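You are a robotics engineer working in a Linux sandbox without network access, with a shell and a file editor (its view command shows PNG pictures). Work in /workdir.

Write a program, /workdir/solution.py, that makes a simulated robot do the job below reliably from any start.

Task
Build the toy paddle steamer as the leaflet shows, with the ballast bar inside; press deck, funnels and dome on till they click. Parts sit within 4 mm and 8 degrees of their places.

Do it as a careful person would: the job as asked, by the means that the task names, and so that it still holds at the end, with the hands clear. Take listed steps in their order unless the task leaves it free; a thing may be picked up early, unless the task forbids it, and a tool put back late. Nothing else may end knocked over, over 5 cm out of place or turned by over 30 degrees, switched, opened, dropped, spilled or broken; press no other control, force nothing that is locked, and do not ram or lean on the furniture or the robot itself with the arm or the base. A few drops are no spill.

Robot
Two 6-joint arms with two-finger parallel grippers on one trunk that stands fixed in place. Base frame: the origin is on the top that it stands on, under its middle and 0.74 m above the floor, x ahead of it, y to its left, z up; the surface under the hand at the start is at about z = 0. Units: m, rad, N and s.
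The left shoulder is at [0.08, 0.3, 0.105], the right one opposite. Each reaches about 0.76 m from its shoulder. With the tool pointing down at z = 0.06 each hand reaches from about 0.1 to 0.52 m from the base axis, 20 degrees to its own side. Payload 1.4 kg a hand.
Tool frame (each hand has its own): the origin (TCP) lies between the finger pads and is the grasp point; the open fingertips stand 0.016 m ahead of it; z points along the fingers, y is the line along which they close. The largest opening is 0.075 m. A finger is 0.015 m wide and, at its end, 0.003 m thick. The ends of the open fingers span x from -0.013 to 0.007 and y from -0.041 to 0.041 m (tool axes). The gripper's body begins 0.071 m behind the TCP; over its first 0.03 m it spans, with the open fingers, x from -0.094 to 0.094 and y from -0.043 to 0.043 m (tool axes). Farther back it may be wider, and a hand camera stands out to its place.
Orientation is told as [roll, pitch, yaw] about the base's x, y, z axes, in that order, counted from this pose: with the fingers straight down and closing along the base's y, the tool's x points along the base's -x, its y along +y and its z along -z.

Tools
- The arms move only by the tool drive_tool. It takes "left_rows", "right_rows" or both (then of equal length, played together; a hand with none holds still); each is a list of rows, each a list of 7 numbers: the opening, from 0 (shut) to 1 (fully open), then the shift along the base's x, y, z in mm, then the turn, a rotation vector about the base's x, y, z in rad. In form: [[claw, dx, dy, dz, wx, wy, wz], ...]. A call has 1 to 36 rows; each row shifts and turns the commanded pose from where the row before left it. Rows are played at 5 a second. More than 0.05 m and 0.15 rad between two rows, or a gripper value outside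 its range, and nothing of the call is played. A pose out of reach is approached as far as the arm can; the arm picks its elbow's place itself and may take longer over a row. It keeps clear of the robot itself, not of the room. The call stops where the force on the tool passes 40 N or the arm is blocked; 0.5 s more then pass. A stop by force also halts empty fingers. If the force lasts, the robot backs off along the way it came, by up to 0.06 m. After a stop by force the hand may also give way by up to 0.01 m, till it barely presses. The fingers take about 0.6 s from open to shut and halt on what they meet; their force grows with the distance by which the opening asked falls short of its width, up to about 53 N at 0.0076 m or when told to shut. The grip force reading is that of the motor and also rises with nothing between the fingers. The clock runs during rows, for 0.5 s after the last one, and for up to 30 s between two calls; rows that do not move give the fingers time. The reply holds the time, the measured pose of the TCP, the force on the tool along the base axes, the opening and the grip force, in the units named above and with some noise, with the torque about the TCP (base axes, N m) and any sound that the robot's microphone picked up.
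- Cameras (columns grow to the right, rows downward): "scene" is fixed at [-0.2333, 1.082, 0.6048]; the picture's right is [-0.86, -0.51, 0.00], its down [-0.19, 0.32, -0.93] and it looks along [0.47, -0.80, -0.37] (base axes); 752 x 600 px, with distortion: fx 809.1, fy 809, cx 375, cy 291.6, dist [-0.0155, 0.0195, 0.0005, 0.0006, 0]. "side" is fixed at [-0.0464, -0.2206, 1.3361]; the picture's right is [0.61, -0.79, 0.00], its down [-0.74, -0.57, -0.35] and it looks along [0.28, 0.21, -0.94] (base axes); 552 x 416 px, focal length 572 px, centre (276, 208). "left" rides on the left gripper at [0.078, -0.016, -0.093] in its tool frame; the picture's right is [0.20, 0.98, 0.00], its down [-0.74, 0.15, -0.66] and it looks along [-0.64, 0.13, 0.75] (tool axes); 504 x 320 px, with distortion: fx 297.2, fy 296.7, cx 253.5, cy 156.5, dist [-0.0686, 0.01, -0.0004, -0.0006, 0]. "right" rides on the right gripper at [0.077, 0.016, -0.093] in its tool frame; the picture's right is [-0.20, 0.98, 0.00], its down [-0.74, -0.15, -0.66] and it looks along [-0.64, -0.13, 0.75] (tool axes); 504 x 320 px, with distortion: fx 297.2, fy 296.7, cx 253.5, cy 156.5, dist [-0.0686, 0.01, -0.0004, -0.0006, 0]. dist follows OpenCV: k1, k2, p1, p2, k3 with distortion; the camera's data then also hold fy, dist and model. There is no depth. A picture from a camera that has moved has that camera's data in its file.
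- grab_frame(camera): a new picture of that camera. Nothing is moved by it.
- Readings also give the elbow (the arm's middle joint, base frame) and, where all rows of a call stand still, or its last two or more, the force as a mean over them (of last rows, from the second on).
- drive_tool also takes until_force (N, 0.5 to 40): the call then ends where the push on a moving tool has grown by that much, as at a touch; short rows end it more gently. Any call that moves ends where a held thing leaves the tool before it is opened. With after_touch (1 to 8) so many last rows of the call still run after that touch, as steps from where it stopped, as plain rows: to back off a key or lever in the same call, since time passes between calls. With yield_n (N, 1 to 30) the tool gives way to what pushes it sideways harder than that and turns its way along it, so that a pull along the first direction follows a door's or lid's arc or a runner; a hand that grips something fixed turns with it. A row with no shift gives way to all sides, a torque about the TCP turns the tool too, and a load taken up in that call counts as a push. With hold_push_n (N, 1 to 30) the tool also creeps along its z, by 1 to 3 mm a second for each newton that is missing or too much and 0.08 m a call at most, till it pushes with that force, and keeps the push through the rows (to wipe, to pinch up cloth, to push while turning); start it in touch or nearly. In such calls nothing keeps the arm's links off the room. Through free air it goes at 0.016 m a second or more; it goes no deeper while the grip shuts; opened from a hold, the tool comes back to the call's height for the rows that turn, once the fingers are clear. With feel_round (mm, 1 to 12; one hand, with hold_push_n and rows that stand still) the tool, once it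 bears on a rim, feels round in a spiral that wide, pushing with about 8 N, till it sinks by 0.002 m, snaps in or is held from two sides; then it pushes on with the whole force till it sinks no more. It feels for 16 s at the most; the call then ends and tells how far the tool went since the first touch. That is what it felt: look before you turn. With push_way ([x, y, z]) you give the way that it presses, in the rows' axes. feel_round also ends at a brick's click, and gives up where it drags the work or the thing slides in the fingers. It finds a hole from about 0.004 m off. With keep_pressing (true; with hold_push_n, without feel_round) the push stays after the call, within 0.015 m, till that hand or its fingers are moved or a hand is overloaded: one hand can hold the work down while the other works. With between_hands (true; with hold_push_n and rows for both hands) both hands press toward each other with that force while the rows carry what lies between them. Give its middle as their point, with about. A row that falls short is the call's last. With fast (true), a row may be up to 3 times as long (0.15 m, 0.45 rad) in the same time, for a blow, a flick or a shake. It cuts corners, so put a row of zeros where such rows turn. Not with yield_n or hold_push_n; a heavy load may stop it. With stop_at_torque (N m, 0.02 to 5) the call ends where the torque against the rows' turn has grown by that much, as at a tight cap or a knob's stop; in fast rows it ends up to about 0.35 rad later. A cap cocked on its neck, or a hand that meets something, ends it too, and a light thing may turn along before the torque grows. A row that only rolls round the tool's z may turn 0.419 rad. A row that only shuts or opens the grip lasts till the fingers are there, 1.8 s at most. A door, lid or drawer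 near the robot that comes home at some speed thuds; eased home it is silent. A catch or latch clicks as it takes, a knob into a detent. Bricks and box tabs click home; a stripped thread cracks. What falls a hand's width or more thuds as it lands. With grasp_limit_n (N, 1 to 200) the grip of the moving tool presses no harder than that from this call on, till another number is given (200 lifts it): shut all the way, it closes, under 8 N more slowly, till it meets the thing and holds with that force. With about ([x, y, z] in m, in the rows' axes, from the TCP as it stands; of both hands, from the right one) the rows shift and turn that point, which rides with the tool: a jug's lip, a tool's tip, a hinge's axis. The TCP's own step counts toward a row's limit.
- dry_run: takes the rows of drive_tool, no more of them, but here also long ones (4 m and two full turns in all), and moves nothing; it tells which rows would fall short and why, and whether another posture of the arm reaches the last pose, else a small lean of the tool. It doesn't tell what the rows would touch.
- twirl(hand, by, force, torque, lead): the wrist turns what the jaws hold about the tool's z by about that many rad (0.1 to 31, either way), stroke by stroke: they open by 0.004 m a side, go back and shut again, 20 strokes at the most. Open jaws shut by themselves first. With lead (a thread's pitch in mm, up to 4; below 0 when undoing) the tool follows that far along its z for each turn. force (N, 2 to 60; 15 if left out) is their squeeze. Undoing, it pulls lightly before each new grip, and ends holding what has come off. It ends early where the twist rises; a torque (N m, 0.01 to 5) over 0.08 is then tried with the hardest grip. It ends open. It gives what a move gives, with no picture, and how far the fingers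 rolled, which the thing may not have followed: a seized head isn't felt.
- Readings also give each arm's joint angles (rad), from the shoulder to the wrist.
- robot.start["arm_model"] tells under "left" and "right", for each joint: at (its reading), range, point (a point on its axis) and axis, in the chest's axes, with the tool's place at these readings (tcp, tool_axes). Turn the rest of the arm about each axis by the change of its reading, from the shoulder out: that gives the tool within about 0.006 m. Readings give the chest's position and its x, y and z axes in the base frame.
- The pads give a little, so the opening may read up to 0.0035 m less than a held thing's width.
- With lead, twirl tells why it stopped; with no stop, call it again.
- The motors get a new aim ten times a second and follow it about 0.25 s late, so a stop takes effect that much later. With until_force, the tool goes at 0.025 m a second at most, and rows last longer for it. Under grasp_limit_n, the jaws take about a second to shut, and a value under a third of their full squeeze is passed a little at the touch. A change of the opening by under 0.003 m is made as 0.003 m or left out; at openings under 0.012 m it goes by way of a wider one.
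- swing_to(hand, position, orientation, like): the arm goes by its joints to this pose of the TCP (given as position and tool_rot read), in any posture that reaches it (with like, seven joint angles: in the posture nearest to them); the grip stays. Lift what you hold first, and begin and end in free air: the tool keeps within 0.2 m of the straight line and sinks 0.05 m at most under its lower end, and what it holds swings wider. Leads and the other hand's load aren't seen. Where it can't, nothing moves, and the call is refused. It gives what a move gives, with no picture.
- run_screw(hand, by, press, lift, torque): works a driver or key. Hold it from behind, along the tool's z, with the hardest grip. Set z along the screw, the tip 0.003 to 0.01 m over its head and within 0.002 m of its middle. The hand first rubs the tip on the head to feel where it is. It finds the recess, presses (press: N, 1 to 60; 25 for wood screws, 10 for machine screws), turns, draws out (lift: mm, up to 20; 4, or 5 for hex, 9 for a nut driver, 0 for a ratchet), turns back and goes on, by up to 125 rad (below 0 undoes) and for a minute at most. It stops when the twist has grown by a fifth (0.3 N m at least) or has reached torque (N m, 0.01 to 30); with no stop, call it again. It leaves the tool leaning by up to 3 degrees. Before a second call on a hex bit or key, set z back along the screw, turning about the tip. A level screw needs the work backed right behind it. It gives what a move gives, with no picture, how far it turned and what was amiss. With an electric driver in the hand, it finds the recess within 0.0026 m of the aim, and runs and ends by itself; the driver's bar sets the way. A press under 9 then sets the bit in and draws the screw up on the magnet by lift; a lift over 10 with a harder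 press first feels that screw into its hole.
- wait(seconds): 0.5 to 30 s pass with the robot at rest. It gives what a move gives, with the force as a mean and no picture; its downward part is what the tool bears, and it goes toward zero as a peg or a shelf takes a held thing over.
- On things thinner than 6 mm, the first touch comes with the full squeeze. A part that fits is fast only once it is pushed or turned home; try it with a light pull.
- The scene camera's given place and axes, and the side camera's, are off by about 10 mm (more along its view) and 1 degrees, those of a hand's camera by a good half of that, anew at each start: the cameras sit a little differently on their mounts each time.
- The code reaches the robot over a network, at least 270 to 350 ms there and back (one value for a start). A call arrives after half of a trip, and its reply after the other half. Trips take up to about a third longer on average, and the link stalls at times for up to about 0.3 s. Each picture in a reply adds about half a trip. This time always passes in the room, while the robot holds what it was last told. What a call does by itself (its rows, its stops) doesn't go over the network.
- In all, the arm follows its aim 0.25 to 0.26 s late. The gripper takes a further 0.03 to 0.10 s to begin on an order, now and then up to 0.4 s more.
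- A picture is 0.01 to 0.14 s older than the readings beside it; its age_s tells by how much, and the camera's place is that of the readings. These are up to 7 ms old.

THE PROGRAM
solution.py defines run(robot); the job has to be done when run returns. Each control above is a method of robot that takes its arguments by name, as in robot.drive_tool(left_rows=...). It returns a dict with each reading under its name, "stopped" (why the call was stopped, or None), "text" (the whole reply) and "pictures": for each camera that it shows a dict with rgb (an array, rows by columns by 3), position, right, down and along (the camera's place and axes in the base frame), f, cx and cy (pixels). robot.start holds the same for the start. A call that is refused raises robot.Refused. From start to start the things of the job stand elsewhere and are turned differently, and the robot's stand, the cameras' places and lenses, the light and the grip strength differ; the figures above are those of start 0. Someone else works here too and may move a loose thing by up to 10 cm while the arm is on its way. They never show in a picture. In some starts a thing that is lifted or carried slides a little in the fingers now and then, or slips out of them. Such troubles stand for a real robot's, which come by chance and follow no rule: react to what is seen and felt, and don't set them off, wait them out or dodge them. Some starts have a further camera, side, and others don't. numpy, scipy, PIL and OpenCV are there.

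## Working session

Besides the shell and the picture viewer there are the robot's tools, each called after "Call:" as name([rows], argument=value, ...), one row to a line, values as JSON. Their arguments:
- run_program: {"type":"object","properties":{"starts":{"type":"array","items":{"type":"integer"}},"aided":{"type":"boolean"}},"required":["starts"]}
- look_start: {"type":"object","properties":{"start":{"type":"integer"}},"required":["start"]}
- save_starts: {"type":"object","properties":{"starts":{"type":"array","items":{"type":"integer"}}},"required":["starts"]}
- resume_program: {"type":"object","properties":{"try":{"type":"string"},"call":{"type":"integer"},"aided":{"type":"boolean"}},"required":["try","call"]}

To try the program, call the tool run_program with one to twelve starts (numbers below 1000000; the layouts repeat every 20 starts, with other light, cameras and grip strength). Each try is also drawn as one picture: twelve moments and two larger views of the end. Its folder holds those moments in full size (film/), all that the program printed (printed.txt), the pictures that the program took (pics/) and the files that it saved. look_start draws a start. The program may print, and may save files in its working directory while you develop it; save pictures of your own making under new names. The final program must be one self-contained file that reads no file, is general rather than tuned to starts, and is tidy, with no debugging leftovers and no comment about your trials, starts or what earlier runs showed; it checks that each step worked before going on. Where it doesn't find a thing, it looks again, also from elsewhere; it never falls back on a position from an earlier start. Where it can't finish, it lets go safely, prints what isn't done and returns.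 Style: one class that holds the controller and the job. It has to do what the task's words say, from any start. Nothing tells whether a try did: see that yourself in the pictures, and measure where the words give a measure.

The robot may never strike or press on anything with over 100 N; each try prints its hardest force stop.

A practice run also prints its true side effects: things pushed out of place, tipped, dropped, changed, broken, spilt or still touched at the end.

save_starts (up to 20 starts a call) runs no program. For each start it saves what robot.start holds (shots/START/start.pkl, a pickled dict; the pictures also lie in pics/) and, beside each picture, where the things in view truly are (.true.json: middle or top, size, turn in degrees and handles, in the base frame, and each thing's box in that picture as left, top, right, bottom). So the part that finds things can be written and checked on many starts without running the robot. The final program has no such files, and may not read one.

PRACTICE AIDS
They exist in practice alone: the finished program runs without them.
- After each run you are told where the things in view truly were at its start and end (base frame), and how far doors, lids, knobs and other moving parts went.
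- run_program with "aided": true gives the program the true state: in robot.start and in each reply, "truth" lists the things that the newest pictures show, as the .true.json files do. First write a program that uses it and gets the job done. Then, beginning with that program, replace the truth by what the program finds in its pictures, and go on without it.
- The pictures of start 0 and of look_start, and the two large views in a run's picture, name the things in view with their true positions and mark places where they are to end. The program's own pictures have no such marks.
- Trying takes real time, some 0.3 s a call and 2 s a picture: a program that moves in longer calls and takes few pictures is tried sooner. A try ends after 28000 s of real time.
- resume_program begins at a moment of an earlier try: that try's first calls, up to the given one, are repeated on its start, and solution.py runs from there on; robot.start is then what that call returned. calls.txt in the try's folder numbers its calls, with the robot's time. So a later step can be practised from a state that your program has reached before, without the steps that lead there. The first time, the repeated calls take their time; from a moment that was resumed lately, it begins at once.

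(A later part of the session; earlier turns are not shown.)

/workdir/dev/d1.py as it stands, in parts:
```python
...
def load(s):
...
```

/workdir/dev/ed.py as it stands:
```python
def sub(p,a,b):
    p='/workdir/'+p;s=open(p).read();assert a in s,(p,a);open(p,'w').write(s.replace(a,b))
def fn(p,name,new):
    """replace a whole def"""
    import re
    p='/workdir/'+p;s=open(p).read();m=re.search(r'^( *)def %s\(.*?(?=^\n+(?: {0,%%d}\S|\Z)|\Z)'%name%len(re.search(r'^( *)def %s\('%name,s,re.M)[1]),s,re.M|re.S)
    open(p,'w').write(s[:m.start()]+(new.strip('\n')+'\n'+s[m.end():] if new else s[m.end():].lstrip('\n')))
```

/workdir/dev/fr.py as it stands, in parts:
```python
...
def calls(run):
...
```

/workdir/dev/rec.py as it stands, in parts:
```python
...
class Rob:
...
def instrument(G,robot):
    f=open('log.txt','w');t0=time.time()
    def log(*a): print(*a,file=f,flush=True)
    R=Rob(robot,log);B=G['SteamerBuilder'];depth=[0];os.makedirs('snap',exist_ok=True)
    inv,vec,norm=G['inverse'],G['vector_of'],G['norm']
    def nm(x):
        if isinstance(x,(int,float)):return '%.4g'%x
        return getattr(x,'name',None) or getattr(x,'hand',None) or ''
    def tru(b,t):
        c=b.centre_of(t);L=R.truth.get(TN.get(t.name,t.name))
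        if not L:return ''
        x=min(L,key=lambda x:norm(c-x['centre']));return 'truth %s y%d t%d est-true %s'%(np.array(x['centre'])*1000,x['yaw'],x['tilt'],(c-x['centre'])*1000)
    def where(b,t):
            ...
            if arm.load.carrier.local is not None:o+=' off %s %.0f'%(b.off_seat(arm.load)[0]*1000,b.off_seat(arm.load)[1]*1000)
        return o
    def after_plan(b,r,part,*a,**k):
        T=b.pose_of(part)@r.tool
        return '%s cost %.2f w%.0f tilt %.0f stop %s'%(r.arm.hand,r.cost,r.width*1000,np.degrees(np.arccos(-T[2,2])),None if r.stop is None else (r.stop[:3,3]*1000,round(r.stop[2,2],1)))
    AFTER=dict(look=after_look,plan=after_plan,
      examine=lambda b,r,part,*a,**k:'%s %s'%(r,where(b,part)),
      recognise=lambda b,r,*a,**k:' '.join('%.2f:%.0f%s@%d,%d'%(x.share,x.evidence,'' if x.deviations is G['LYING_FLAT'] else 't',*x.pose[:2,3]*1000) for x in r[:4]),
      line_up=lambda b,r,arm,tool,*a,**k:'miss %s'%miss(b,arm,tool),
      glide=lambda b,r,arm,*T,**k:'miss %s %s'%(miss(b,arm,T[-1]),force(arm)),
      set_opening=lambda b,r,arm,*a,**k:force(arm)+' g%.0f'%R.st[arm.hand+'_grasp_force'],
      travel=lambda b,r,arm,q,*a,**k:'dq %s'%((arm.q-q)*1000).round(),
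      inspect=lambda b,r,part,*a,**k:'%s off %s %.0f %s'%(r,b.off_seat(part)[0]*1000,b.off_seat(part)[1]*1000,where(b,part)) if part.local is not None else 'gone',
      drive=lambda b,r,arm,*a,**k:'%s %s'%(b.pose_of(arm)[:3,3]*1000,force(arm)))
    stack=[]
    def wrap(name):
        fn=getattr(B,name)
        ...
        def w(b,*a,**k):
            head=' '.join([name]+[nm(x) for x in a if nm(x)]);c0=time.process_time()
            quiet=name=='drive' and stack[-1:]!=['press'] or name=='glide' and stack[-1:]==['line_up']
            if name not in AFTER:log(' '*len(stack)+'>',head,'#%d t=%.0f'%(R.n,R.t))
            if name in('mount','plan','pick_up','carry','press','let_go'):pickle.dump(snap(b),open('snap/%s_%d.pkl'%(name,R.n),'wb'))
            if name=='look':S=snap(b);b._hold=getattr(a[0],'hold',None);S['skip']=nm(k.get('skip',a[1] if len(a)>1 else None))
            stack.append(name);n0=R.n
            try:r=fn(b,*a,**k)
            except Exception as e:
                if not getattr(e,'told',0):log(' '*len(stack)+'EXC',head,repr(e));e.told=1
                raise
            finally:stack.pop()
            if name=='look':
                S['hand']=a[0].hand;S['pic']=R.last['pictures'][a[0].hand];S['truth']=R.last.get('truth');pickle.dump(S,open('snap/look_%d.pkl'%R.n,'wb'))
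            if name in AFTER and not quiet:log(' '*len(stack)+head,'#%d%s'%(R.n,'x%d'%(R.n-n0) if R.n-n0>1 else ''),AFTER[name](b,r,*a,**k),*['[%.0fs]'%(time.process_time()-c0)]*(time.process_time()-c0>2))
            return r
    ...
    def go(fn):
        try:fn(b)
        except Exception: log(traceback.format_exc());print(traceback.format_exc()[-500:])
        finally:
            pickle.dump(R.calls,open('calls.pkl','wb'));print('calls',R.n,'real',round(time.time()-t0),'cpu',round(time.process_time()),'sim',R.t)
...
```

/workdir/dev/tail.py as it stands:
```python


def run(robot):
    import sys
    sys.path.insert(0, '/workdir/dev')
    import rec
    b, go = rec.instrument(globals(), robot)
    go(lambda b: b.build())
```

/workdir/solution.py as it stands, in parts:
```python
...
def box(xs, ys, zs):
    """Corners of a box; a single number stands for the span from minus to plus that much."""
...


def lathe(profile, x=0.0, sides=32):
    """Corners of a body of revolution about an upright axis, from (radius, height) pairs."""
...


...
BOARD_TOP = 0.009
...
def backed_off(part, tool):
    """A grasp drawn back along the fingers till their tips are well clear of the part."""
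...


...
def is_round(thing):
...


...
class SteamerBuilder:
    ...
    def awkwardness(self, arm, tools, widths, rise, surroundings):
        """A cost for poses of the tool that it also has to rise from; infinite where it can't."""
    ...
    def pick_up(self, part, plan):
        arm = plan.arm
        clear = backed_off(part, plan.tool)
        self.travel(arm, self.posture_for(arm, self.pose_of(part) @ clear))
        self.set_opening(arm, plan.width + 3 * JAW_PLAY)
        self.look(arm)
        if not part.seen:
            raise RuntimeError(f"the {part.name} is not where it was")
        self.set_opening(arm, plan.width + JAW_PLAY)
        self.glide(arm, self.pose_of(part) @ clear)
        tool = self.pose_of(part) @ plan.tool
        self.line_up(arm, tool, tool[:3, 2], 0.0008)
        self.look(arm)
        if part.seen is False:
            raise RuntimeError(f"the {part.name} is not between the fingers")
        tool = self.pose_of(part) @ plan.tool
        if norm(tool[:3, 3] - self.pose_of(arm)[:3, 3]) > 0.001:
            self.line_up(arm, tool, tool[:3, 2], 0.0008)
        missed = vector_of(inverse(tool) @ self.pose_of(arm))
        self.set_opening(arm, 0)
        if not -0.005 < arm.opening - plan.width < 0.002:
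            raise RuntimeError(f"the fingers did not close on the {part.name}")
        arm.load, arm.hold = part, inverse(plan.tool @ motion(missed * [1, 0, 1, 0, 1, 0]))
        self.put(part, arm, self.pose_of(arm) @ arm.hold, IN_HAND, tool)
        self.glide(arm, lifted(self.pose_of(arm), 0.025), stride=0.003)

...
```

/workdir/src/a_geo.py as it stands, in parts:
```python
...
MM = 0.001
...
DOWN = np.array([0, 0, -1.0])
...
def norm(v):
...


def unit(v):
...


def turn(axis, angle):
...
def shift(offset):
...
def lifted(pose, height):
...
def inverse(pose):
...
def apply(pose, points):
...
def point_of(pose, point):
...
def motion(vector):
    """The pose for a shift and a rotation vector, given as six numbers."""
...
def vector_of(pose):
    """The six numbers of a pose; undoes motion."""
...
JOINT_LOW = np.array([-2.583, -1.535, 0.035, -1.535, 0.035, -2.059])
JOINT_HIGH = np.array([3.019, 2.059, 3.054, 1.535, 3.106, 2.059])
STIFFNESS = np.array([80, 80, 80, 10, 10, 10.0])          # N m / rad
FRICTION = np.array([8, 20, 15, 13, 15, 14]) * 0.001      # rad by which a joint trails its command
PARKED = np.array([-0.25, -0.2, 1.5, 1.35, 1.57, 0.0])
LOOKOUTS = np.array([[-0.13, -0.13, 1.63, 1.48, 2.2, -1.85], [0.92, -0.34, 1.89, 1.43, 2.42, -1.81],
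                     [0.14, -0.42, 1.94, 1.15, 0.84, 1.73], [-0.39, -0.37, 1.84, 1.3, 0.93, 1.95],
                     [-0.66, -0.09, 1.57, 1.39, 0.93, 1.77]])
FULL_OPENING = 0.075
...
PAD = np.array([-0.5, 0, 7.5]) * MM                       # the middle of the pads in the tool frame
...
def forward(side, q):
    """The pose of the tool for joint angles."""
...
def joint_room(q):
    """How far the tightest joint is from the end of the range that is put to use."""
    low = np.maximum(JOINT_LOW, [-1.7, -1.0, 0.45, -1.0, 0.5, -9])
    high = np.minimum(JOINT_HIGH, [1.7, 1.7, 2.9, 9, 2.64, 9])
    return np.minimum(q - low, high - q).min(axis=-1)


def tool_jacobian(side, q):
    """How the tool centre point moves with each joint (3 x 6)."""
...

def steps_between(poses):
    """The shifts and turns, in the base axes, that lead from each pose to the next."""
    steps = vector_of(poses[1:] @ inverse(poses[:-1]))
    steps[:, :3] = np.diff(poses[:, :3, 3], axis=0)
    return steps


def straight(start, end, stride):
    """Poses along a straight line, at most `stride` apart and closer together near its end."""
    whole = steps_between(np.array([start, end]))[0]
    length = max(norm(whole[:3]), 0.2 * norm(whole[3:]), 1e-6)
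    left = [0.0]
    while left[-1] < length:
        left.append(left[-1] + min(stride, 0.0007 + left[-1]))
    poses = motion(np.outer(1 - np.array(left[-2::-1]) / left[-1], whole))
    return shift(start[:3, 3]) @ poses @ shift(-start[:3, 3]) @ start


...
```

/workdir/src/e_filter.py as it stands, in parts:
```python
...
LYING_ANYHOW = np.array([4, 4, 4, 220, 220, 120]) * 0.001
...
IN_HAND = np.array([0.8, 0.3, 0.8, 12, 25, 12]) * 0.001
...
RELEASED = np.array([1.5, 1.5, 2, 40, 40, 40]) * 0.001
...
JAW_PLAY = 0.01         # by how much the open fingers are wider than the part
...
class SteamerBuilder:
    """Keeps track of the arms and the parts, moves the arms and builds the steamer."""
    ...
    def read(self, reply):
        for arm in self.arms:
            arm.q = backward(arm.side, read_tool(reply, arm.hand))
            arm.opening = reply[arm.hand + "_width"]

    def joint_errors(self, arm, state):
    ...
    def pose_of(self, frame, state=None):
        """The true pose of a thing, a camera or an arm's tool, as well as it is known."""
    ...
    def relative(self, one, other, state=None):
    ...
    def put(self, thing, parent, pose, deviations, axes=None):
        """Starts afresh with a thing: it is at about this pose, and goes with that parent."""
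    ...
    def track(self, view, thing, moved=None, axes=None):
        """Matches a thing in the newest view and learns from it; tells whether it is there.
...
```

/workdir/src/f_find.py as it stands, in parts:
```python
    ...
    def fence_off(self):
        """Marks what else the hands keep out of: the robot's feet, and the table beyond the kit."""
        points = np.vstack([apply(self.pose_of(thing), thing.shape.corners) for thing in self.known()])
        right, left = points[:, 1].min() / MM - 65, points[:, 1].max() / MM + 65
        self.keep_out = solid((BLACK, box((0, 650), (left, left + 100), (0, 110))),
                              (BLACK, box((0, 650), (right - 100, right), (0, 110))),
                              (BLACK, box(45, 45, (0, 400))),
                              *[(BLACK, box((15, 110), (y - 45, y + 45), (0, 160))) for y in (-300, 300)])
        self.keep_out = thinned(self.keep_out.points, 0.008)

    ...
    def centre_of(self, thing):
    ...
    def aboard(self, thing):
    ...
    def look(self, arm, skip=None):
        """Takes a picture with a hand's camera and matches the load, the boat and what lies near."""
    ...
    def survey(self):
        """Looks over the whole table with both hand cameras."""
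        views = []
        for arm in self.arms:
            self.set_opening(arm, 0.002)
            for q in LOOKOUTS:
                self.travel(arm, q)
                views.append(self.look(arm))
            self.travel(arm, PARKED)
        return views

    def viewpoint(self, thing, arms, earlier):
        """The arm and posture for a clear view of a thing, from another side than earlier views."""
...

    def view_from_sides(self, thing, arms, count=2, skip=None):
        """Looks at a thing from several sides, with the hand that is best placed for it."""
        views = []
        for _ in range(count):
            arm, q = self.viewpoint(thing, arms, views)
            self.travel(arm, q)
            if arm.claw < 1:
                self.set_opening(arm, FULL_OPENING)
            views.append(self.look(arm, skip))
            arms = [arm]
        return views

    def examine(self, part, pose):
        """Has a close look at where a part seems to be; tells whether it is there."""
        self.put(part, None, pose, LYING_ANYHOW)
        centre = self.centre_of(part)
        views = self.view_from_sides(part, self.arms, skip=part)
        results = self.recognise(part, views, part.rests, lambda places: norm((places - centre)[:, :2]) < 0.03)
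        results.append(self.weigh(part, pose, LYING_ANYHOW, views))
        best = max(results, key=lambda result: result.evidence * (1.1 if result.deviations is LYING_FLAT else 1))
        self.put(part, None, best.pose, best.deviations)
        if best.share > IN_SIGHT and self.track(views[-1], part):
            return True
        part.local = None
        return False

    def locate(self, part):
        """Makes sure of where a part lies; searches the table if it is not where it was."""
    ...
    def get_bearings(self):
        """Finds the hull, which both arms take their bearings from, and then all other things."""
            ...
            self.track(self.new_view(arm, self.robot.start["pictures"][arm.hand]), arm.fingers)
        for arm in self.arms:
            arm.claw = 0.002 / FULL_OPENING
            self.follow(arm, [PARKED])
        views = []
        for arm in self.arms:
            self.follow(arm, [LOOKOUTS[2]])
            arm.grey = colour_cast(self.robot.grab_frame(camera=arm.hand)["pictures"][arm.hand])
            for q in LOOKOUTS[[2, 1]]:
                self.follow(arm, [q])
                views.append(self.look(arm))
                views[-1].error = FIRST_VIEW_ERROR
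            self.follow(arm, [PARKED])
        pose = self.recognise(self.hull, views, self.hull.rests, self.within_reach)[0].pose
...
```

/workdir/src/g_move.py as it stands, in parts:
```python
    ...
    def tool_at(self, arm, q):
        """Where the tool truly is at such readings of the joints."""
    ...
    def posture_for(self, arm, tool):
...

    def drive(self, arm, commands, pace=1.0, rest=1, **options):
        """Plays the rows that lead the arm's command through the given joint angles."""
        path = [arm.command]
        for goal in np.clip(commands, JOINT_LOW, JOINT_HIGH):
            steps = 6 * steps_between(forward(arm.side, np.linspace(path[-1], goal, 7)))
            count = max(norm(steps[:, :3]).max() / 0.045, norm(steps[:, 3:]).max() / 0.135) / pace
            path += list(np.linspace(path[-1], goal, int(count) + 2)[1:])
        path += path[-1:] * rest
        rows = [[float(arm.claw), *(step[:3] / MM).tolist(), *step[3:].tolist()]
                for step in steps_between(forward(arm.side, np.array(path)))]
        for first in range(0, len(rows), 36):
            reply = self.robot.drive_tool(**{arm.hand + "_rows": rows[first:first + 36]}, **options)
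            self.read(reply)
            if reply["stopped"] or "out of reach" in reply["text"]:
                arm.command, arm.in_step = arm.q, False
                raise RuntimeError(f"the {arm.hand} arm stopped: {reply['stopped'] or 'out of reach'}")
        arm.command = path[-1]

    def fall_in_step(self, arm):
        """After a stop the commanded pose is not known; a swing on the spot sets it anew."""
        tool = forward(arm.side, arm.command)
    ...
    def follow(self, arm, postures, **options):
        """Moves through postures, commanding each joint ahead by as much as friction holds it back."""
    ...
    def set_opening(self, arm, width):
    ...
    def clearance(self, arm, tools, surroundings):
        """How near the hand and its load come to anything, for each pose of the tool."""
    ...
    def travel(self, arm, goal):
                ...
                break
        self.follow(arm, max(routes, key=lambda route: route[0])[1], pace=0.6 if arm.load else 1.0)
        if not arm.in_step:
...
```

View /workdir/v/a.png

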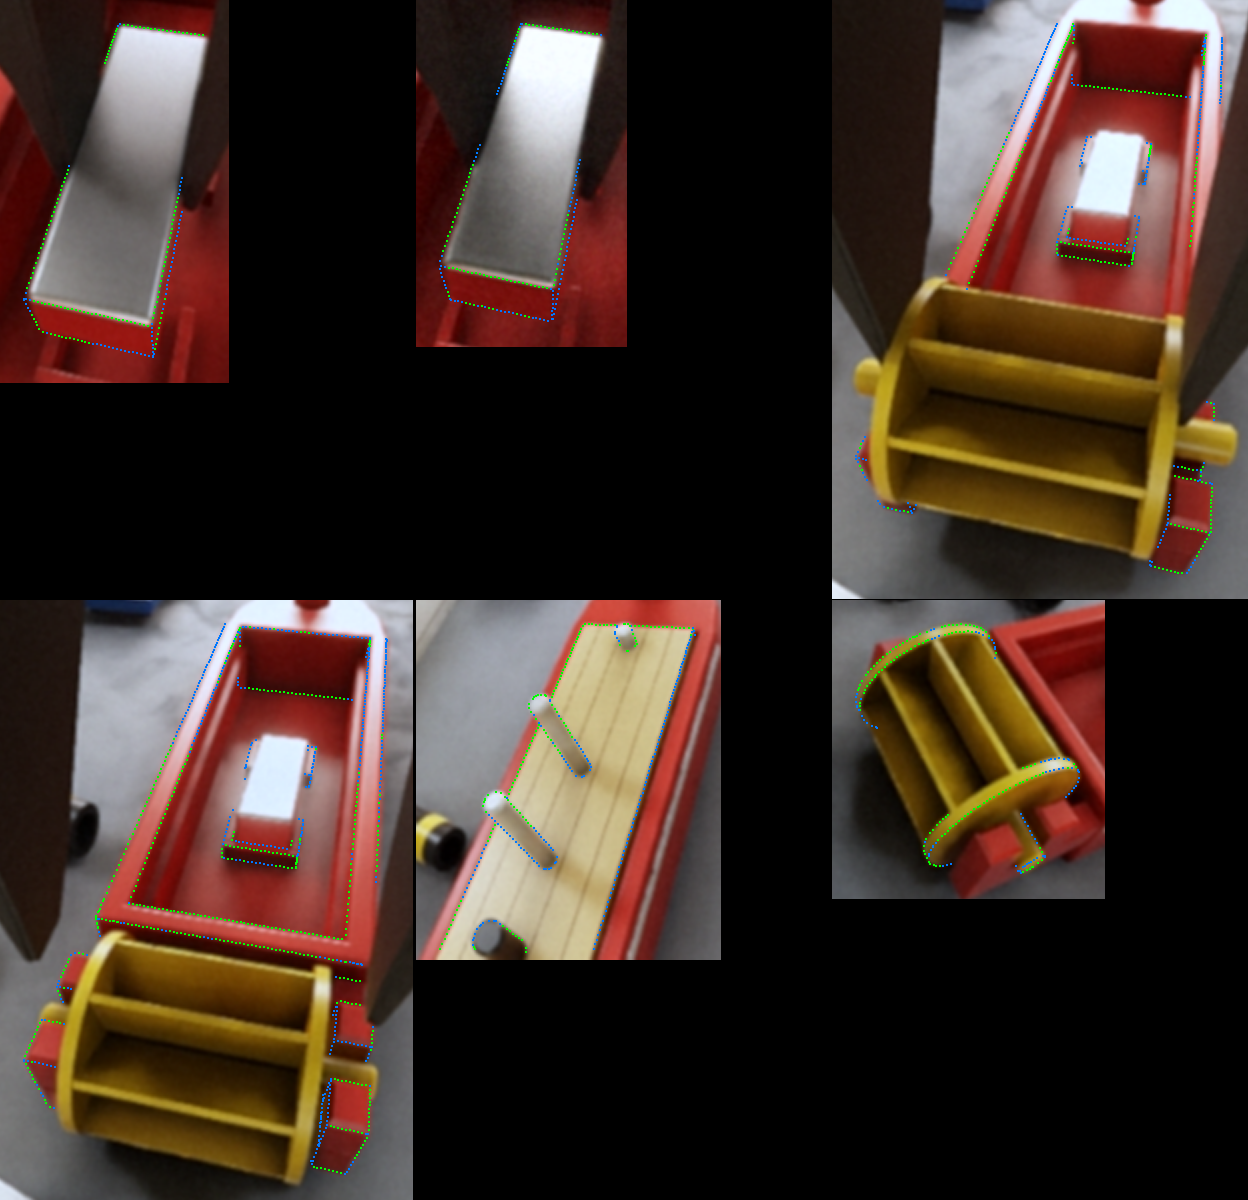

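```bash
cd /workdir/dev; python3 - <<'E'
import pickle
C=pickle.load(open('/workdir/runs/009_start0/calls.pkl','rb'));print([(c[0],c[3].get('heard')) for c in C if 'heard' in c[3]])
from ed import *
sub('src/a_geo.py','PARKED = np.array([-0.25,','PARKED = np.array([-0.6,')
sub('src/a_geo.py','[1.7, 1.7, 2.9, 9, 2.64, 9]','[1.35, 1.7, 2.9, 9, 2.64, 9]')
sub('src/a_geo.py','left[-1] + min(stride, 0.0007 + left[-1])','left[-1] + min(stride, 0.0015 + left[-1])')
sub('src/f_find.py','box((15, 110), (y - 45, y + 45), (0, 160))','lathe([(58, 0), (70, 100), (70, 400)], 60) + [0, y, 0]')
fn('src/g_move.py','drive','''
    def drive(self, arm, commands, pace=1.0, rest=1, **options):
        """Plays the rows that lead the arm's command through the given joint angles."""
        path = [arm.command]
        for goal in np.clip(commands, JOINT_LOW, JOINT_HIGH):
            steps = 6 * steps_between(forward(arm.side, np.linspace(path[-1], goal, 7)))
            count = max(norm(steps[:, :3]).max() / 0.045, norm(steps[:, 3:]).max() / 0.14) / pace
            path += list(np.linspace(path[-1], goal, int(count) + 2)[1:])
        poses = forward(arm.side, np.array(path + path[-1:] * rest))
        poses[:, :3, 3] = poses[:, :3, 3].round(4)      # the robot counts in tenths of a millimetre
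        rows = [[float(arm.claw), *(step[:3] / MM).tolist(), *step[3:].tolist()]
                for step in steps_between(poses)]
        for first in range(0, len(rows), 36):
            reply = self.robot.drive_tool(**{arm.hand + "_rows": rows[first:first + 36]}, **options)
            self.read(reply)
            if reply["stopped"] or "out of reach" in reply["text"]:
                arm.command, arm.in_step = arm.q, False
                raise RuntimeError(f"the {arm.hand} arm stopped: {reply['stopped'] or 'out of reach'}")
        arm.command = path[-1]
''')
fn('src/g_move.py','glide','''
    def glide(self, arm, tool, stride=0.006):
        """Moves the tool to a pose in a straight line."""
        self.follow(arm, [self.posture_for(arm, pose) for pose in straight(self.pose_of(arm), tool, stride)])
''')
fn('src/g_move.py','line_up','''
    def line_up(self, arm, goal, points, tolerance):
        """Settles in a posture till no point that rides with the tool is off by the tolerance.

        A joint sticks and then jumps, so one that has missed takes a short run-up and tries again.
        """
        def miss(q):
            off = apply(forward(arm.side, q), points) - apply(forward(arm.side, goal), points)
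            return norm(off / tolerance).max(axis=-1)

        for leniency in (1, 1, 1.1, 1.3, 1.6):
            if miss(arm.q) < leniency:
                return
            error = arm.q - goal
            blame = miss(goal + np.diag(error))
            again = blame >= min(0.6, blame.max())
            run_up = np.sign(error) * np.maximum(np.abs(error), 0.006)
            left = np.r_[1, np.linspace(1, 0, int(np.abs(run_up).max() / 0.02) + 3)][:, None]**1.3
            self.follow(arm, goal + np.where(again, left * run_up, error), rest=2)
            joints = (error > 0).astype(int), np.arange(6)
            lag = arm.lag[joints] + 0.5 * again * np.sign(error) * (arm.q - goal)
            arm.lag[joints] = lag.clip(0.3 * FRICTION, 2 * FRICTION)
''')
sub('src/g_move.py','pace=0.6 if arm.load else 1.0)','pace=0.7 if arm.load else 1.0, rest=2)')
sub('src/e_filter.py','''            arm.opening = reply[arm.hand + "_width"]
''','''            arm.opening, arm.force = reply[arm.hand + "_width"], np.array(reply[arm.hand + "_force"])
        self.heard = str(reply.get("heard", ""))
''')
E
cat > ../src/i_job.py <<'E'
    # -----------------------------------------------------------------------------------------
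    # Handling a part
    # -----------------------------------------------------------------------------------------

    def pick_up(self, part, plan):
        """Looks at a part from above and again between the open fingers, grips it and lifts it."""
        arm, tips = plan.arm, PAD + np.outer([-0.5, 0.5], [0, plan.width, 0])
        clear = backed_off(part, plan.tool)
        self.travel(arm, self.posture_for(arm, self.pose_of(part) @ clear))
        self.look(arm)
        if not part.seen:
            raise RuntimeError(f"the {part.name} is not where it was")
        arm.claw = min((plan.width + JAW_PLAY) / FULL_OPENING, 1)
        self.glide(arm, self.pose_of(part) @ clear)
        self.glide(arm, self.pose_of(part) @ plan.tool @ shift([0, 0, -0.003]))
        self.look(arm)
        if part.seen is False:
            raise RuntimeError(f"the {part.name} is not between the fingers")
        tool = self.pose_of(part) @ plan.tool
        self.line_up(arm, self.posture_for(arm, tool), tips, 0.001)
        self.set_opening(arm, 0)
        if not -0.005 < arm.opening - plan.width < 0.002:
            self.set_opening(arm, max(arm.opening, plan.width) + JAW_PLAY)
            raise RuntimeError(f"the fingers did not close on the {part.name}")
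        missed = vector_of(inverse(tool) @ self.pose_of(arm))
        arm.load, arm.hold = part, inverse(plan.tool @ motion(missed * [1, 0, 1, 0, 1, 0]))
        self.note_stand(part)
        self.put(part, arm, self.pose_of(arm) @ arm.hold, IN_HAND, tool)
        self.glide(arm, lifted(self.pose_of(arm), 0.025), stride=0.003)

    def note_stand(self, part):
        """The holder that a part is taken from stays behind as an obstacle."""
        if part.stand:
            pose = self.pose_of(part) @ inverse(part.rests[0])
            place = shift([*pose[:2, 3], BOARD_TOP]) @ turn(Z, np.arctan2(-pose[0, 1], pose[1, 1]))
            self.fixtures.append((part.stand, inverse(self.pose_of(self.board)) @ place))
            part.stand = None

    def hover(self, arm, carrier, place, aside):
        """Lines the load up by sight just above a place on a carrier; gives the posture there.

        Only the shoulder is left to move for the last millimetres, which keeps the aim.
        """
        part, aimed = arm.load, None
        for _ in range(4):
            self.look(arm)
            if part.seen is False:
                raise RuntimeError(f"the {part.name} has shifted in the fingers")
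            hold = self.relative(arm, part)
            tool = shift(aside) @ self.pose_of(carrier) @ place @ inverse(hold)
            entry, corners = self.posture_for(arm, tool), apply(hold, part.shape.corners)
            above = dipped(arm.side, entry, -0.005)
            before, aimed = aimed, apply(forward(arm.side, entry), corners)
            self.line_up(arm, above, corners, np.array([0.0005, 0.0005, 0.005]))
            if before is not None and norm(aimed - before).max() < 0.0015:
                break
        return entry

    def lower(self, arm, entry, depth):
        """Dips the load into its place, and all the way down if it goes in; tells whether it did."""
        tool = self.tool_at(arm, entry)
        for reach in (0.008, 0.014):
            self.follow(arm, np.linspace(arm.q, np.r_[arm.q[0], dipped(arm.side, entry, reach)[1], arm.q[2:]], 9))
            sunk = tool[2, 3] - self.pose_of(arm)[2, 3]
            if sunk > 0.0025 + 0.15 * reach:
                self.glide(arm, lifted(self.pose_of(arm), min(sunk - depth - 0.004, -0.001)), stride=0.0025)
                return True
        self.follow(arm, np.linspace(arm.q, dipped(arm.side, entry, -0.008), 4))
        return False

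    def carry(self, arm, carrier, place):
        """Takes the load to above a place, turned as suits the arm best; gives the turned place."""
        part = arm.load
        tools = self.pose_of(carrier) @ place @ part.twins @ inverse(arm.hold)
        widths = np.full(len(tools), round(arm.opening, 3))
        best = self.awkwardness(arm, tools, widths, 0.005, self.surroundings(part)).argmin()
        self.travel(arm, self.posture_for(arm, lifted(tools[best], 0.015)))
        return place @ part.twins[best]

    def insert(self, arm):
        part = arm.load
        place = self.carry(arm, part.carrier, lifted(part.seat, part.depth))
        sight = unit((self.centre_of(part) - self.pose_of(arm.camera)[:3, 3]) * [1, 1, 0])
        for along, across in [(0, 0), (1, 0), (-1, 0), (0, 1), (0, -1)]:
            aside = 0.0012 * (along * sight + across * np.cross(sight, DOWN))
            if self.lower(arm, self.hover(arm, part.carrier, place, aside), part.depth):
                return
        raise RuntimeError(f"the {part.name} does not go into its place")

    def set_down(self, arm, pose):
        entry = self.hover(arm, None, self.carry(arm, None, pose), np.zeros(3))
        self.follow(arm, np.linspace(arm.q, dipped(arm.side, entry, 0.004), 7))
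        self.let_go(arm)

    def press(self, arm):
        """Pushes the load straight down, harder and harder, till it clicks; tells whether it did."""
        start, clicked = arm.command, False
        for push in range(10, 46, 5):
            lead = tool_jacobian(arm.side, arm.q).T @ (push * DOWN) / STIFFNESS
            self.drive(arm, [start + lead], pace=0.15, grasp_limit_n=200)
            clicked = "snap" in self.heard or "click" in self.heard
            if clicked or norm(arm.force) > 33:
                break
        self.drive(arm, [start], pace=0.3)
        return clicked

    def let_go(self, arm):
        part, pose = arm.load, self.pose_of(arm.load)
        clear = pose @ backed_off(part, self.relative(part, arm))
        self.drive(arm, [arm.q], pace=0.1)
        arm.load = None
        self.put(part, None, pose, LYING_ANYHOW)
        self.set_opening(arm, arm.opening + JAW_PLAY)
        self.glide(arm, clear, stride=0.004)

    # -----------------------------------------------------------------------------------------
    # The job
    # -----------------------------------------------------------------------------------------

    def seat_of(self, part):
        return self.pose_of(part.carrier) @ part.seat

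    def off_seat(self, part):
        """How far a part is from its place: a shift in its carrier's axes, and an angle."""
        pose = self.relative(part.carrier, part)
        offset = point_of(pose - part.seat, part.shape.centre)
        turns = inverse(part.seat) @ pose @ part.twins
        if is_round(part):
            return offset, np.arccos(min(turns[:, 2, 2].max(), 1))
        return offset, norm(vector_of(turns)[:, 3:]).min()

    def inspect(self, part, arm):
        """Looks at a part that was put on, from two sides; tells whether it sits in its place."""
        self.put(part, part.carrier, self.seat_of(part), RELEASED)
        views = [self.look(arm)]
        sightings = int(bool(part.seen))
        while sightings < 2 and len(views) < 4:
            self.view_from_side(part, [arm], views)
            sightings += bool(part.seen)
            if part.seen is False:
                self.put(part, part.carrier, self.seat_of(part), LYING_ANYHOW)
                sightings = int(bool(self.track(views[-1], part)))
        offset, angle = self.off_seat(part)
        if sightings < 2 or norm(offset) > 0.0025 or angle > 0.1:
            self.put(part, None, self.pose_of(part), LYING_ANYHOW)
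        return self.aboard(part)

    def mount(self, part):
        for _ in range(4):
            try:
                self.locate(part)
                plan = self.plan(part)
                self.pick_up(part, plan)
            except RuntimeError:
                continue
            if plan.stop is not None:
                self.set_down(plan.arm, plan.stop)
                continue
            self.insert(plan.arm)
            self.look(plan.arm)
            if part.clicks:
                self.press(plan.arm)
            self.let_go(plan.arm)
            if not self.inspect(part, plan.arm):
                self.put(part, part.carrier, self.pose_of(part), RELEASED)
            return

    def build(self):
        self.get_bearings()
        for part in self.parts:
            self.mount(part)
        for arm in self.arms:
            self.travel(arm, PARKED)


def run(robot):
    SteamerBuilder(robot).build()
E
python3 - <<'E'
from ed import *
fn('src/f_find.py','view_from_sides','''
    def view_from_side(self, thing, arms, views, skip=None):
        """Adds a close view of a thing, from a new side, to the views."""
        arm, q = self.viewpoint(thing, arms, views)
        self.travel(arm, q, FULL_OPENING)
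        views.append(self.look(arm, skip))
''')
sub('src/f_find.py','''        views = self.view_from_sides(part, self.arms, skip=part)
''','''        views = []
        self.view_from_side(part, self.arms, views, skip=part)
        self.view_from_side(part, [views[0].arm], views, skip=part)
''')
sub('src/f_find.py','''            for q in LOOKOUTS[[2, 1]]:
                self.travel(arm, q)
                self.look(arm)
            self.view_from_sides(self.hull, [arm])
''','''            self.travel(arm, LOOKOUTS[2])
            views = [self.look(arm)]
            for _ in range(2):
                self.view_from_side(self.hull, [arm], views)
''')
sub('src/f_find.py','''            self.set_opening(arm, 0.002)
            for q in LOOKOUTS:
                self.travel(arm, q)
''','''            for q in LOOKOUTS:
                self.travel(arm, q, 0.002)
''')
fn('src/g_move.py','travel','''
    def route(self, arm, goal):
        """Postures that lead up as far as is needed to clear everything, and on across and down."""
        surroundings = self.surroundings(arm.load)
        ends = [self.pose_of(arm), self.tool_at(arm, goal)]
        routes = []
        for drawn_in, height in product((0, 0.5, 1), np.arange(0.03, 0.3, 0.025)):
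            rises = [np.unique(np.linspace(0, max(height - end[2, 3], 0), 4)) for end in ends]
            up, down = [[self.posture_for(arm, tool) for tool in lifted(end, rise)]
                        for end, rise in zip(ends, rises)]
            tops = np.array([up[-1], down[-1]])
            across = [tops[0], *(tops + drawn_in * (PARKED - tops) * [0, 1, 1, 1, 1, 0]), tops[1]]
            way = np.vstack([np.linspace(a, b, int(norm(b - a) / 0.05) + 1)
                             for a, b in zip(across, across[1:])] + [tops[1]])
            room = self.clearance(arm, self.tool_at(arm, way), surroundings).min()
            routes.append((room, up[1:], across[1:3] * bool(drawn_in) + down[::-1]))
            if room > 0.018:
                break
        return max(routes, key=lambda route: route[0])[1:]

    def travel(self, arm, goal, opening=None):
        """Goes to a posture by a free way, after the other arm has been parked."""
        for other in self.arms:
            if other is not arm and norm(other.q - PARKED) > 0.2 and goal is not PARKED:
                self.travel(other, PARKED)
        claw = arm.claw
        arm.claw = new_claw = claw if opening is None else opening / FULL_OPENING
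        up, onward = self.route(arm, goal)
        if up and new_claw != claw:
            arm.claw = claw
            self.follow(arm, up, rest=0)
            up, arm.claw = [], new_claw
        self.follow(arm, up + onward, pace=0.7 if arm.load else 1.0, rest=2)
        if not arm.in_step:
            self.fall_in_step(arm)
''')
sub('src/a_geo.py','''def steps_between(''','''def dipped(side, q, depth):
    """The posture in which the shoulder alone has lowered the tool by that much."""
    return q + np.eye(6)[1] * depth / -tool_jacobian(side, q)[2, 1]


def steps_between(''')
sub('dev/rec.py',"line_up=lambda b,r,arm,tool,*a,**k:'miss %s'%miss(b,arm,tool),","line_up=lambda b,r,arm,q,*a,**k:'miss %s'%miss(b,arm,b.tool_at(arm,q)),\n      lower=lambda b,r,arm,q,*a,**k:'%s miss %s off %s'%(r,miss(b,arm,b.tool_at(arm,q)),b.off_seat(arm.load)[0]*1000),")
sub('dev/rec.py',"quiet=name=='drive' and stack[-1:]!=['press'] or","quiet=name=='drive' and stack[-1:] not in(['press'],['lower']) or name=='travel' or")
sub('dev/rec.py',"    inv,vec,norm=","    pickle.dump({k:({h:v[h] for h in('left','right') if h in v} if k=='pictures' else v) for k,v in robot.start.items()},open('snap/start.pkl','wb'))\n    inv,vec,norm=")
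sub('dev/rec.py',"log(traceback.format_exc());print(traceback.format_exc()[-500:])","log(''.join(l+'\\n' for l in traceback.format_exc().split('\\n') if 'solution.py' in l or 'Error' in l));print(traceback.format_exc()[-150:])")
E
cd ..; sh dev/mk.sh dev/tail.py; python3 -c "import ast;ast.parse(open('solution.py').read())"; python3 -m pyflakes solution.py 2>&1 | head
```

```text
[(160, 'snap'), (163, 'pop')]
python3.13: No module named pyflakes
```

Call:
run_program(starts=[0,21,23,26], aided=true)

```text
start 0: the program ran to its end; ended at 196 s after 69 calls; force stops 0; side effects: steamer ballast is still touched; picture: runs/011_start0/film.png
truly, at the start (base frame, m): ballast bar middle [0.252, 0.201, 0.017], turned -133.0 degrees; paddle wheel middle [0.27, 0.279, 0.036], turned -90.0 degrees; toy cabin middle [0.376, 0.301, 0.023], turned -105.0 degrees; cabin roof middle [0.465, -0.12, 0.03], turned -90.0 degrees; toy wheelhouse middle [0.195, -0.141, 0.024], turned 127.0 degrees; toy lifebuoy middle [0.218, -0.215, 0.014], turned -42.0 degrees; toy barrel middle [0.424, -0.235, 0.022], turned 51.0 degrees; toy mast middle [0.275, -0.11, 0.049], turned -90.0 degrees; toy deck middle [0.465, 0.315, 0.04], turned -90.0 degrees; toy funnel middle [0.456, 0.179, 0.02], turned 143.0 degrees; toy funnel middle [0.433, 0.114, 0.02], turned 11.0 degrees; wheelhouse dome middle [0.513, -0.241, 0.018], turned 46.0 degrees; grey work board middle [0.365, 0.08, 0.02], turned -90.0 degrees; toy hull middle [0.345, 0.081, 0.037], turned -90.0 degrees; paddle steamer leaflet middle [0.615, 0.093, 0.133], turned -90.0 degrees; yellow t-shirt middle [0.324, 0.614, 0.032], its own corners (two of the hem, then the upper outer ends) [[0.235, 0.606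, 0.002], [0.309, 0.619, 0.001], [0.368, 0.516, 0.001], [0.265, 0.69, 0.001]], the middle of its top edge [0.411, 0.591, 0.002], 22% lying open
truly, at the end (base frame, m): ballast bar middle [0.343, 0.091, 0.044], turned -91.0 degrees; paddle wheel middle [0.27, 0.279, 0.036], turned -90.0 degrees; toy cabin middle [0.376, 0.301, 0.023], turned -105.0 degrees; cabin roof middle [0.465, -0.12, 0.03], turned -90.0 degrees; toy wheelhouse middle [0.195, -0.141, 0.024], turned 127.0 degrees; toy lifebuoy middle [0.218, -0.215, 0.014], turned -42.0 degrees; toy barrel middle [0.424, -0.235, 0.022], turned 51.0 degrees; toy mast middle [0.275, -0.11, 0.049], turned -90.0 degrees; toy deck middle [0.465, 0.315, 0.04], turned -90.0 degrees; toy funnel middle [0.456, 0.182, 0.02], turned 97.0 degrees; toy funnel middle [0.433, 0.117, 0.02], turned 80.0 degrees; wheelhouse dome middle [0.513, -0.241, 0.018], turned 46.0 degrees; toy hull middle [0.345, 0.081, 0.037], turned -90.0 degrees; grey work board middle [0.365, 0.08, 0.02], turned -90.0 degrees; paddle steamer leaflet middle [0.615, 0.093, 0.133], turned -90.0 degrees
", line 1538, in hover
    raise RuntimeError(f"the {part.name} has shifted in the fingers")
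RuntimeError: the ballast bar has shifted in the fingers

calls 69 real 195 cpu 27 sim 195.5

start 21: the program ran to its end; ended at 56 s after 19 calls; force stops 0; side effects: none; picture: runs/011_start21/film.png
truly, at the start (base frame, m): ballast bar middle [0.411, 0.377, 0.017], turned 155.0 degrees; paddle wheel middle [0.22, 0.329, 0.036], turned -90.0 degrees; toy cabin middle [0.189, 0.443, 0.023], turned 118.0 degrees; cabin roof middle [0.415, -0.07, 0.03], turned -90.0 degrees; toy wheelhouse middle [0.284, -0.193, 0.028], turned 83.0 degrees; toy lifebuoy middle [0.152, -0.229, 0.01], turned 20.0 degrees; toy barrel middle [0.342, -0.203, 0.022], turned 156.0 degrees; toy mast middle [0.225, -0.06, 0.049], turned -90.0 degrees; toy deck middle [0.454, 0.451, 0.04], turned 175.0 degrees; toy funnel middle [0.397, 0.026, 0.02], turned 37.0 degrees; toy funnel middle [0.437, 0.145, 0.02], turned -95.0 degrees; wheelhouse dome middle [0.461, -0.237, 0.016], turned 97.0 degrees; grey work board middle [0.315, 0.13, 0.02], turned -90.0 degrees; toy hull middle [0.295, 0.131, 0.037], turned -90.0 degrees; paddle steamer leaflet middle [0.573, 0.107, 0.133], turned -90.0 degrees; yellow t-shirt middle [0.274, 0.664, 0.032], its own corners (two of the hem, then the upper outer ends) [[0.185, 0.656, 0.002], [0.259, 0.669, 0.001], [0.318, 0.566, 0.001], [0.215, 0.74, 0.001]], the middle of its top edge [0.361, 0.641, 0.002], 22% lying open
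truly, at the end (base frame, m): ballast bar middle [0.411, 0.377, 0.017], turned 155.0 degrees; paddle wheel middle [0.22, 0.329, 0.036], turned -90.0 degrees; toy cabin middle [0.189, 0.443, 0.023], turned 118.0 degrees; cabin roof middle [0.415, -0.07, 0.03], turned -90.0 degrees; toy wheelhouse middle [0.284, -0.193, 0.028], turned 83.0 degrees; toy lifebuoy middle [0.152, -0.229, 0.01], turned 20.0 degrees; toy barrel middle [0.342, -0.203, 0.022], turned 156.0 degrees; toy mast middle [0.225, -0.06, 0.049], turned -90.0 degrees; toy deck middle [0.454, 0.451, 0.04], turned 175.0 degrees; toy funnel middle [0.397, 0.026, 0.02], turned 37.0 degrees; toy funnel middle [0.437, 0.145, 0.02], turned -95.0 degrees; wheelhouse dome middle [0.461, -0.237, 0.016], turned 97.0 degrees; toy hull middle [0.295, 0.131, 0.037], turned -90.0 degrees; grey work board middle [0.315, 0.13, 0.02], turned -90.0 degrees; paddle steamer leaflet middle [0.573, 0.107, 0.133], turned -90.0 degrees
in drive
    raise RuntimeError(f"the {arm.hand} arm stopped: {reply['stopped'] or 'out of reach'}")
RuntimeError: the left arm stopped: out of reach

calls 19 real 41 cpu 3 sim 55.5

start 23: the program ran to its end; ended at 328 s after 141 calls; force stops 0; side effects: steamer ballast is still touched; picture: runs/011_start23/film.png
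truly, at the start (base frame, m): ballast bar middle [0.312, 0.344, 0.016], turned 25.0 degrees; paddle wheel middle [0.22, 0.179, 0.036], turned -90.0 degrees; toy cabin middle [0.315, 0.25, 0.023], turned -90.0 degrees; cabin roof middle [0.415, -0.22, 0.03], turned -90.0 degrees; toy wheelhouse middle [0.166, -0.291, 0.028], turned 31.0 degrees; toy lifebuoy middle [0.249, -0.385, 0.012], turned 143.0 degrees; toy barrel middle [0.162, -0.409, 0.01], turned 173.0 degrees; toy mast middle [0.225, -0.21, 0.049], turned -90.0 degrees; toy deck middle [0.415, 0.215, 0.04], turned -90.0 degrees; toy funnel middle [0.359, 0.009, 0.02], turned 88.0 degrees; toy funnel middle [0.403, 0.022, 0.02], turned -28.0 degrees; wheelhouse dome middle [0.471, -0.33, 0.016], turned 110.0 degrees; yellow t-shirt middle [0.274, 0.514, 0.032], its own corners (two of the hem, then the upper outer ends) [[0.185, 0.506, 0.002], [0.259, 0.519, 0.001], [0.318, 0.416, 0.001], [0.215, 0.59, 0.001]], the middle of its top edge [0.361, 0.491, 0.002], 22% lying open; toy hull middle [0.295, -0.019, 0.037], turned -90.0 degrees; brown work board middle [0.502, -0.14, -0.087], turned -90.0 degrees; grey work board middle [0.315, -0.02, 0.02], turned -90.0 degrees
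truly, at the end (base frame, m): ballast bar middle [0.294, -0.019, 0.039], turned -89.0 degrees; paddle wheel middle [0.22, 0.179, 0.036], turned -90.0 degrees; toy cabin middle [0.315, 0.25, 0.023], turned -90.0 degrees; cabin roof middle [0.415, -0.22, 0.03], turned -90.0 degrees; toy wheelhouse middle [0.166, -0.291, 0.028], turned 31.0 degrees; toy lifebuoy middle [0.249, -0.385, 0.012], turned 143.0 degrees; toy barrel middle [0.162, -0.409, 0.01], turned 173.0 degrees; toy mast middle [0.225, -0.21, 0.049], turned -90.0 degrees; toy deck middle [0.415, 0.215, 0.04], turned -90.0 degrees; toy funnel middle [0.362, 0.009, 0.02], turned 1.0 degrees; toy funnel middle [0.405, 0.024, 0.02], turned 48.0 degrees; wheelhouse dome middle [0.472, -0.33, 0.016], turned 110.0 degrees; toy hull middle [0.295, -0.02, 0.037], turned -90.0 degrees; grey work board middle [0.315, -0.02, 0.02], turned -90.0 degrees; paddle steamer leaflet middle [0.565, -0.02, 0.133], turned -90.0 degrees; brown work board middle [0.502, -0.14, -0.087], turned -90.0 degrees
, line 1578, in insert
    raise RuntimeError(f"the {part.name} does not go into its place")
RuntimeError: the ballast bar does not go into its place

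calls 141 real 408 cpu 30 sim 328.0

start 26: the program ran to its end; ended at 374 s after 160 calls; force stops 0; side effects: steamer ballast is still touched; picture: runs/011_start26/film.png
truly, at the start (base frame, m): ballast bar middle [0.423, 0.18, 0.017], turned 98.0 degrees; paddle wheel middle [0.22, 0.179, 0.036], turned -90.0 degrees; toy cabin middle [0.148, 0.295, 0.02], turned 99.0 degrees; cabin roof middle [0.415, -0.22, 0.03], turned -90.0 degrees; toy wheelhouse middle [0.434, -0.403, 0.023], turned -104.0 degrees; toy lifebuoy middle [0.179, -0.354, 0.014], turned -147.0 degrees; toy barrel middle [0.176, 0.066, 0.022], turned -75.0 degrees; toy mast middle [0.225, -0.21, 0.049], turned -90.0 degrees; toy deck middle [0.332, 0.279, 0.04], turned 112.0 degrees; toy funnel middle [0.369, 0.073, 0.02], turned 53.0 degrees; toy funnel middle [0.364, -0.104, 0.02], turned -97.0 degrees; wheelhouse dome middle [0.322, -0.376, 0.018], turned 167.0 degrees; yellow t-shirt middle [0.274, 0.514, 0.032], its own corners (two of the hem, then the upper outer ends) [[0.185, 0.506, 0.002], [0.259, 0.519, 0.001], [0.318, 0.416, 0.001], [0.215, 0.59, 0.001]], the middle of its top edge [0.361, 0.491, 0.002], 22% lying open; toy hull middle [0.295, -0.019, 0.037], turned -90.0 degrees; brown work board middle [0.502, -0.14, -0.087], turned -90.0 degrees; grey work board middle [0.315, -0.02, 0.02], turned -90.0 degrees
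truly, at the end (base frame, m): ballast bar middle [0.295, -0.014, 0.04], turned -89.0 degrees; paddle wheel middle [0.22, 0.179, 0.036], turned -90.0 degrees; toy cabin middle [0.148, 0.295, 0.02], turned 99.0 degrees; cabin roof middle [0.415, -0.22, 0.03], turned -90.0 degrees; toy wheelhouse middle [0.434, -0.403, 0.023], turned -104.0 degrees; toy lifebuoy middle [0.179, -0.354, 0.014], turned -147.0 degrees; toy barrel middle [0.176, 0.066, 0.022], turned -75.0 degrees; toy mast middle [0.225, -0.21, 0.049], turned -90.0 degrees; toy deck middle [0.332, 0.279, 0.04], turned 112.0 degrees; toy funnel middle [0.367, 0.075, 0.02], turned 127.0 degrees; toy funnel middle [0.362, -0.104, 0.02], turned -170.0 degrees; wheelhouse dome middle [0.322, -0.376, 0.018], turned 167.0 degrees; toy hull middle [0.295, -0.019, 0.037], turned -90.0 degrees; grey work board middle [0.315, -0.02, 0.02], turned -90.0 degrees; paddle steamer leaflet middle [0.565, -0.02, 0.133], turned -90.0 degrees; brown work board middle [0.502, -0.14, -0.087], turned -90.0 degrees
, line 1578, in insert
    raise RuntimeError(f"the {part.name} does not go into its place")
RuntimeError: the ballast bar does not go into its place

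calls 160 real 493 cpu 30 sim 373.4
```

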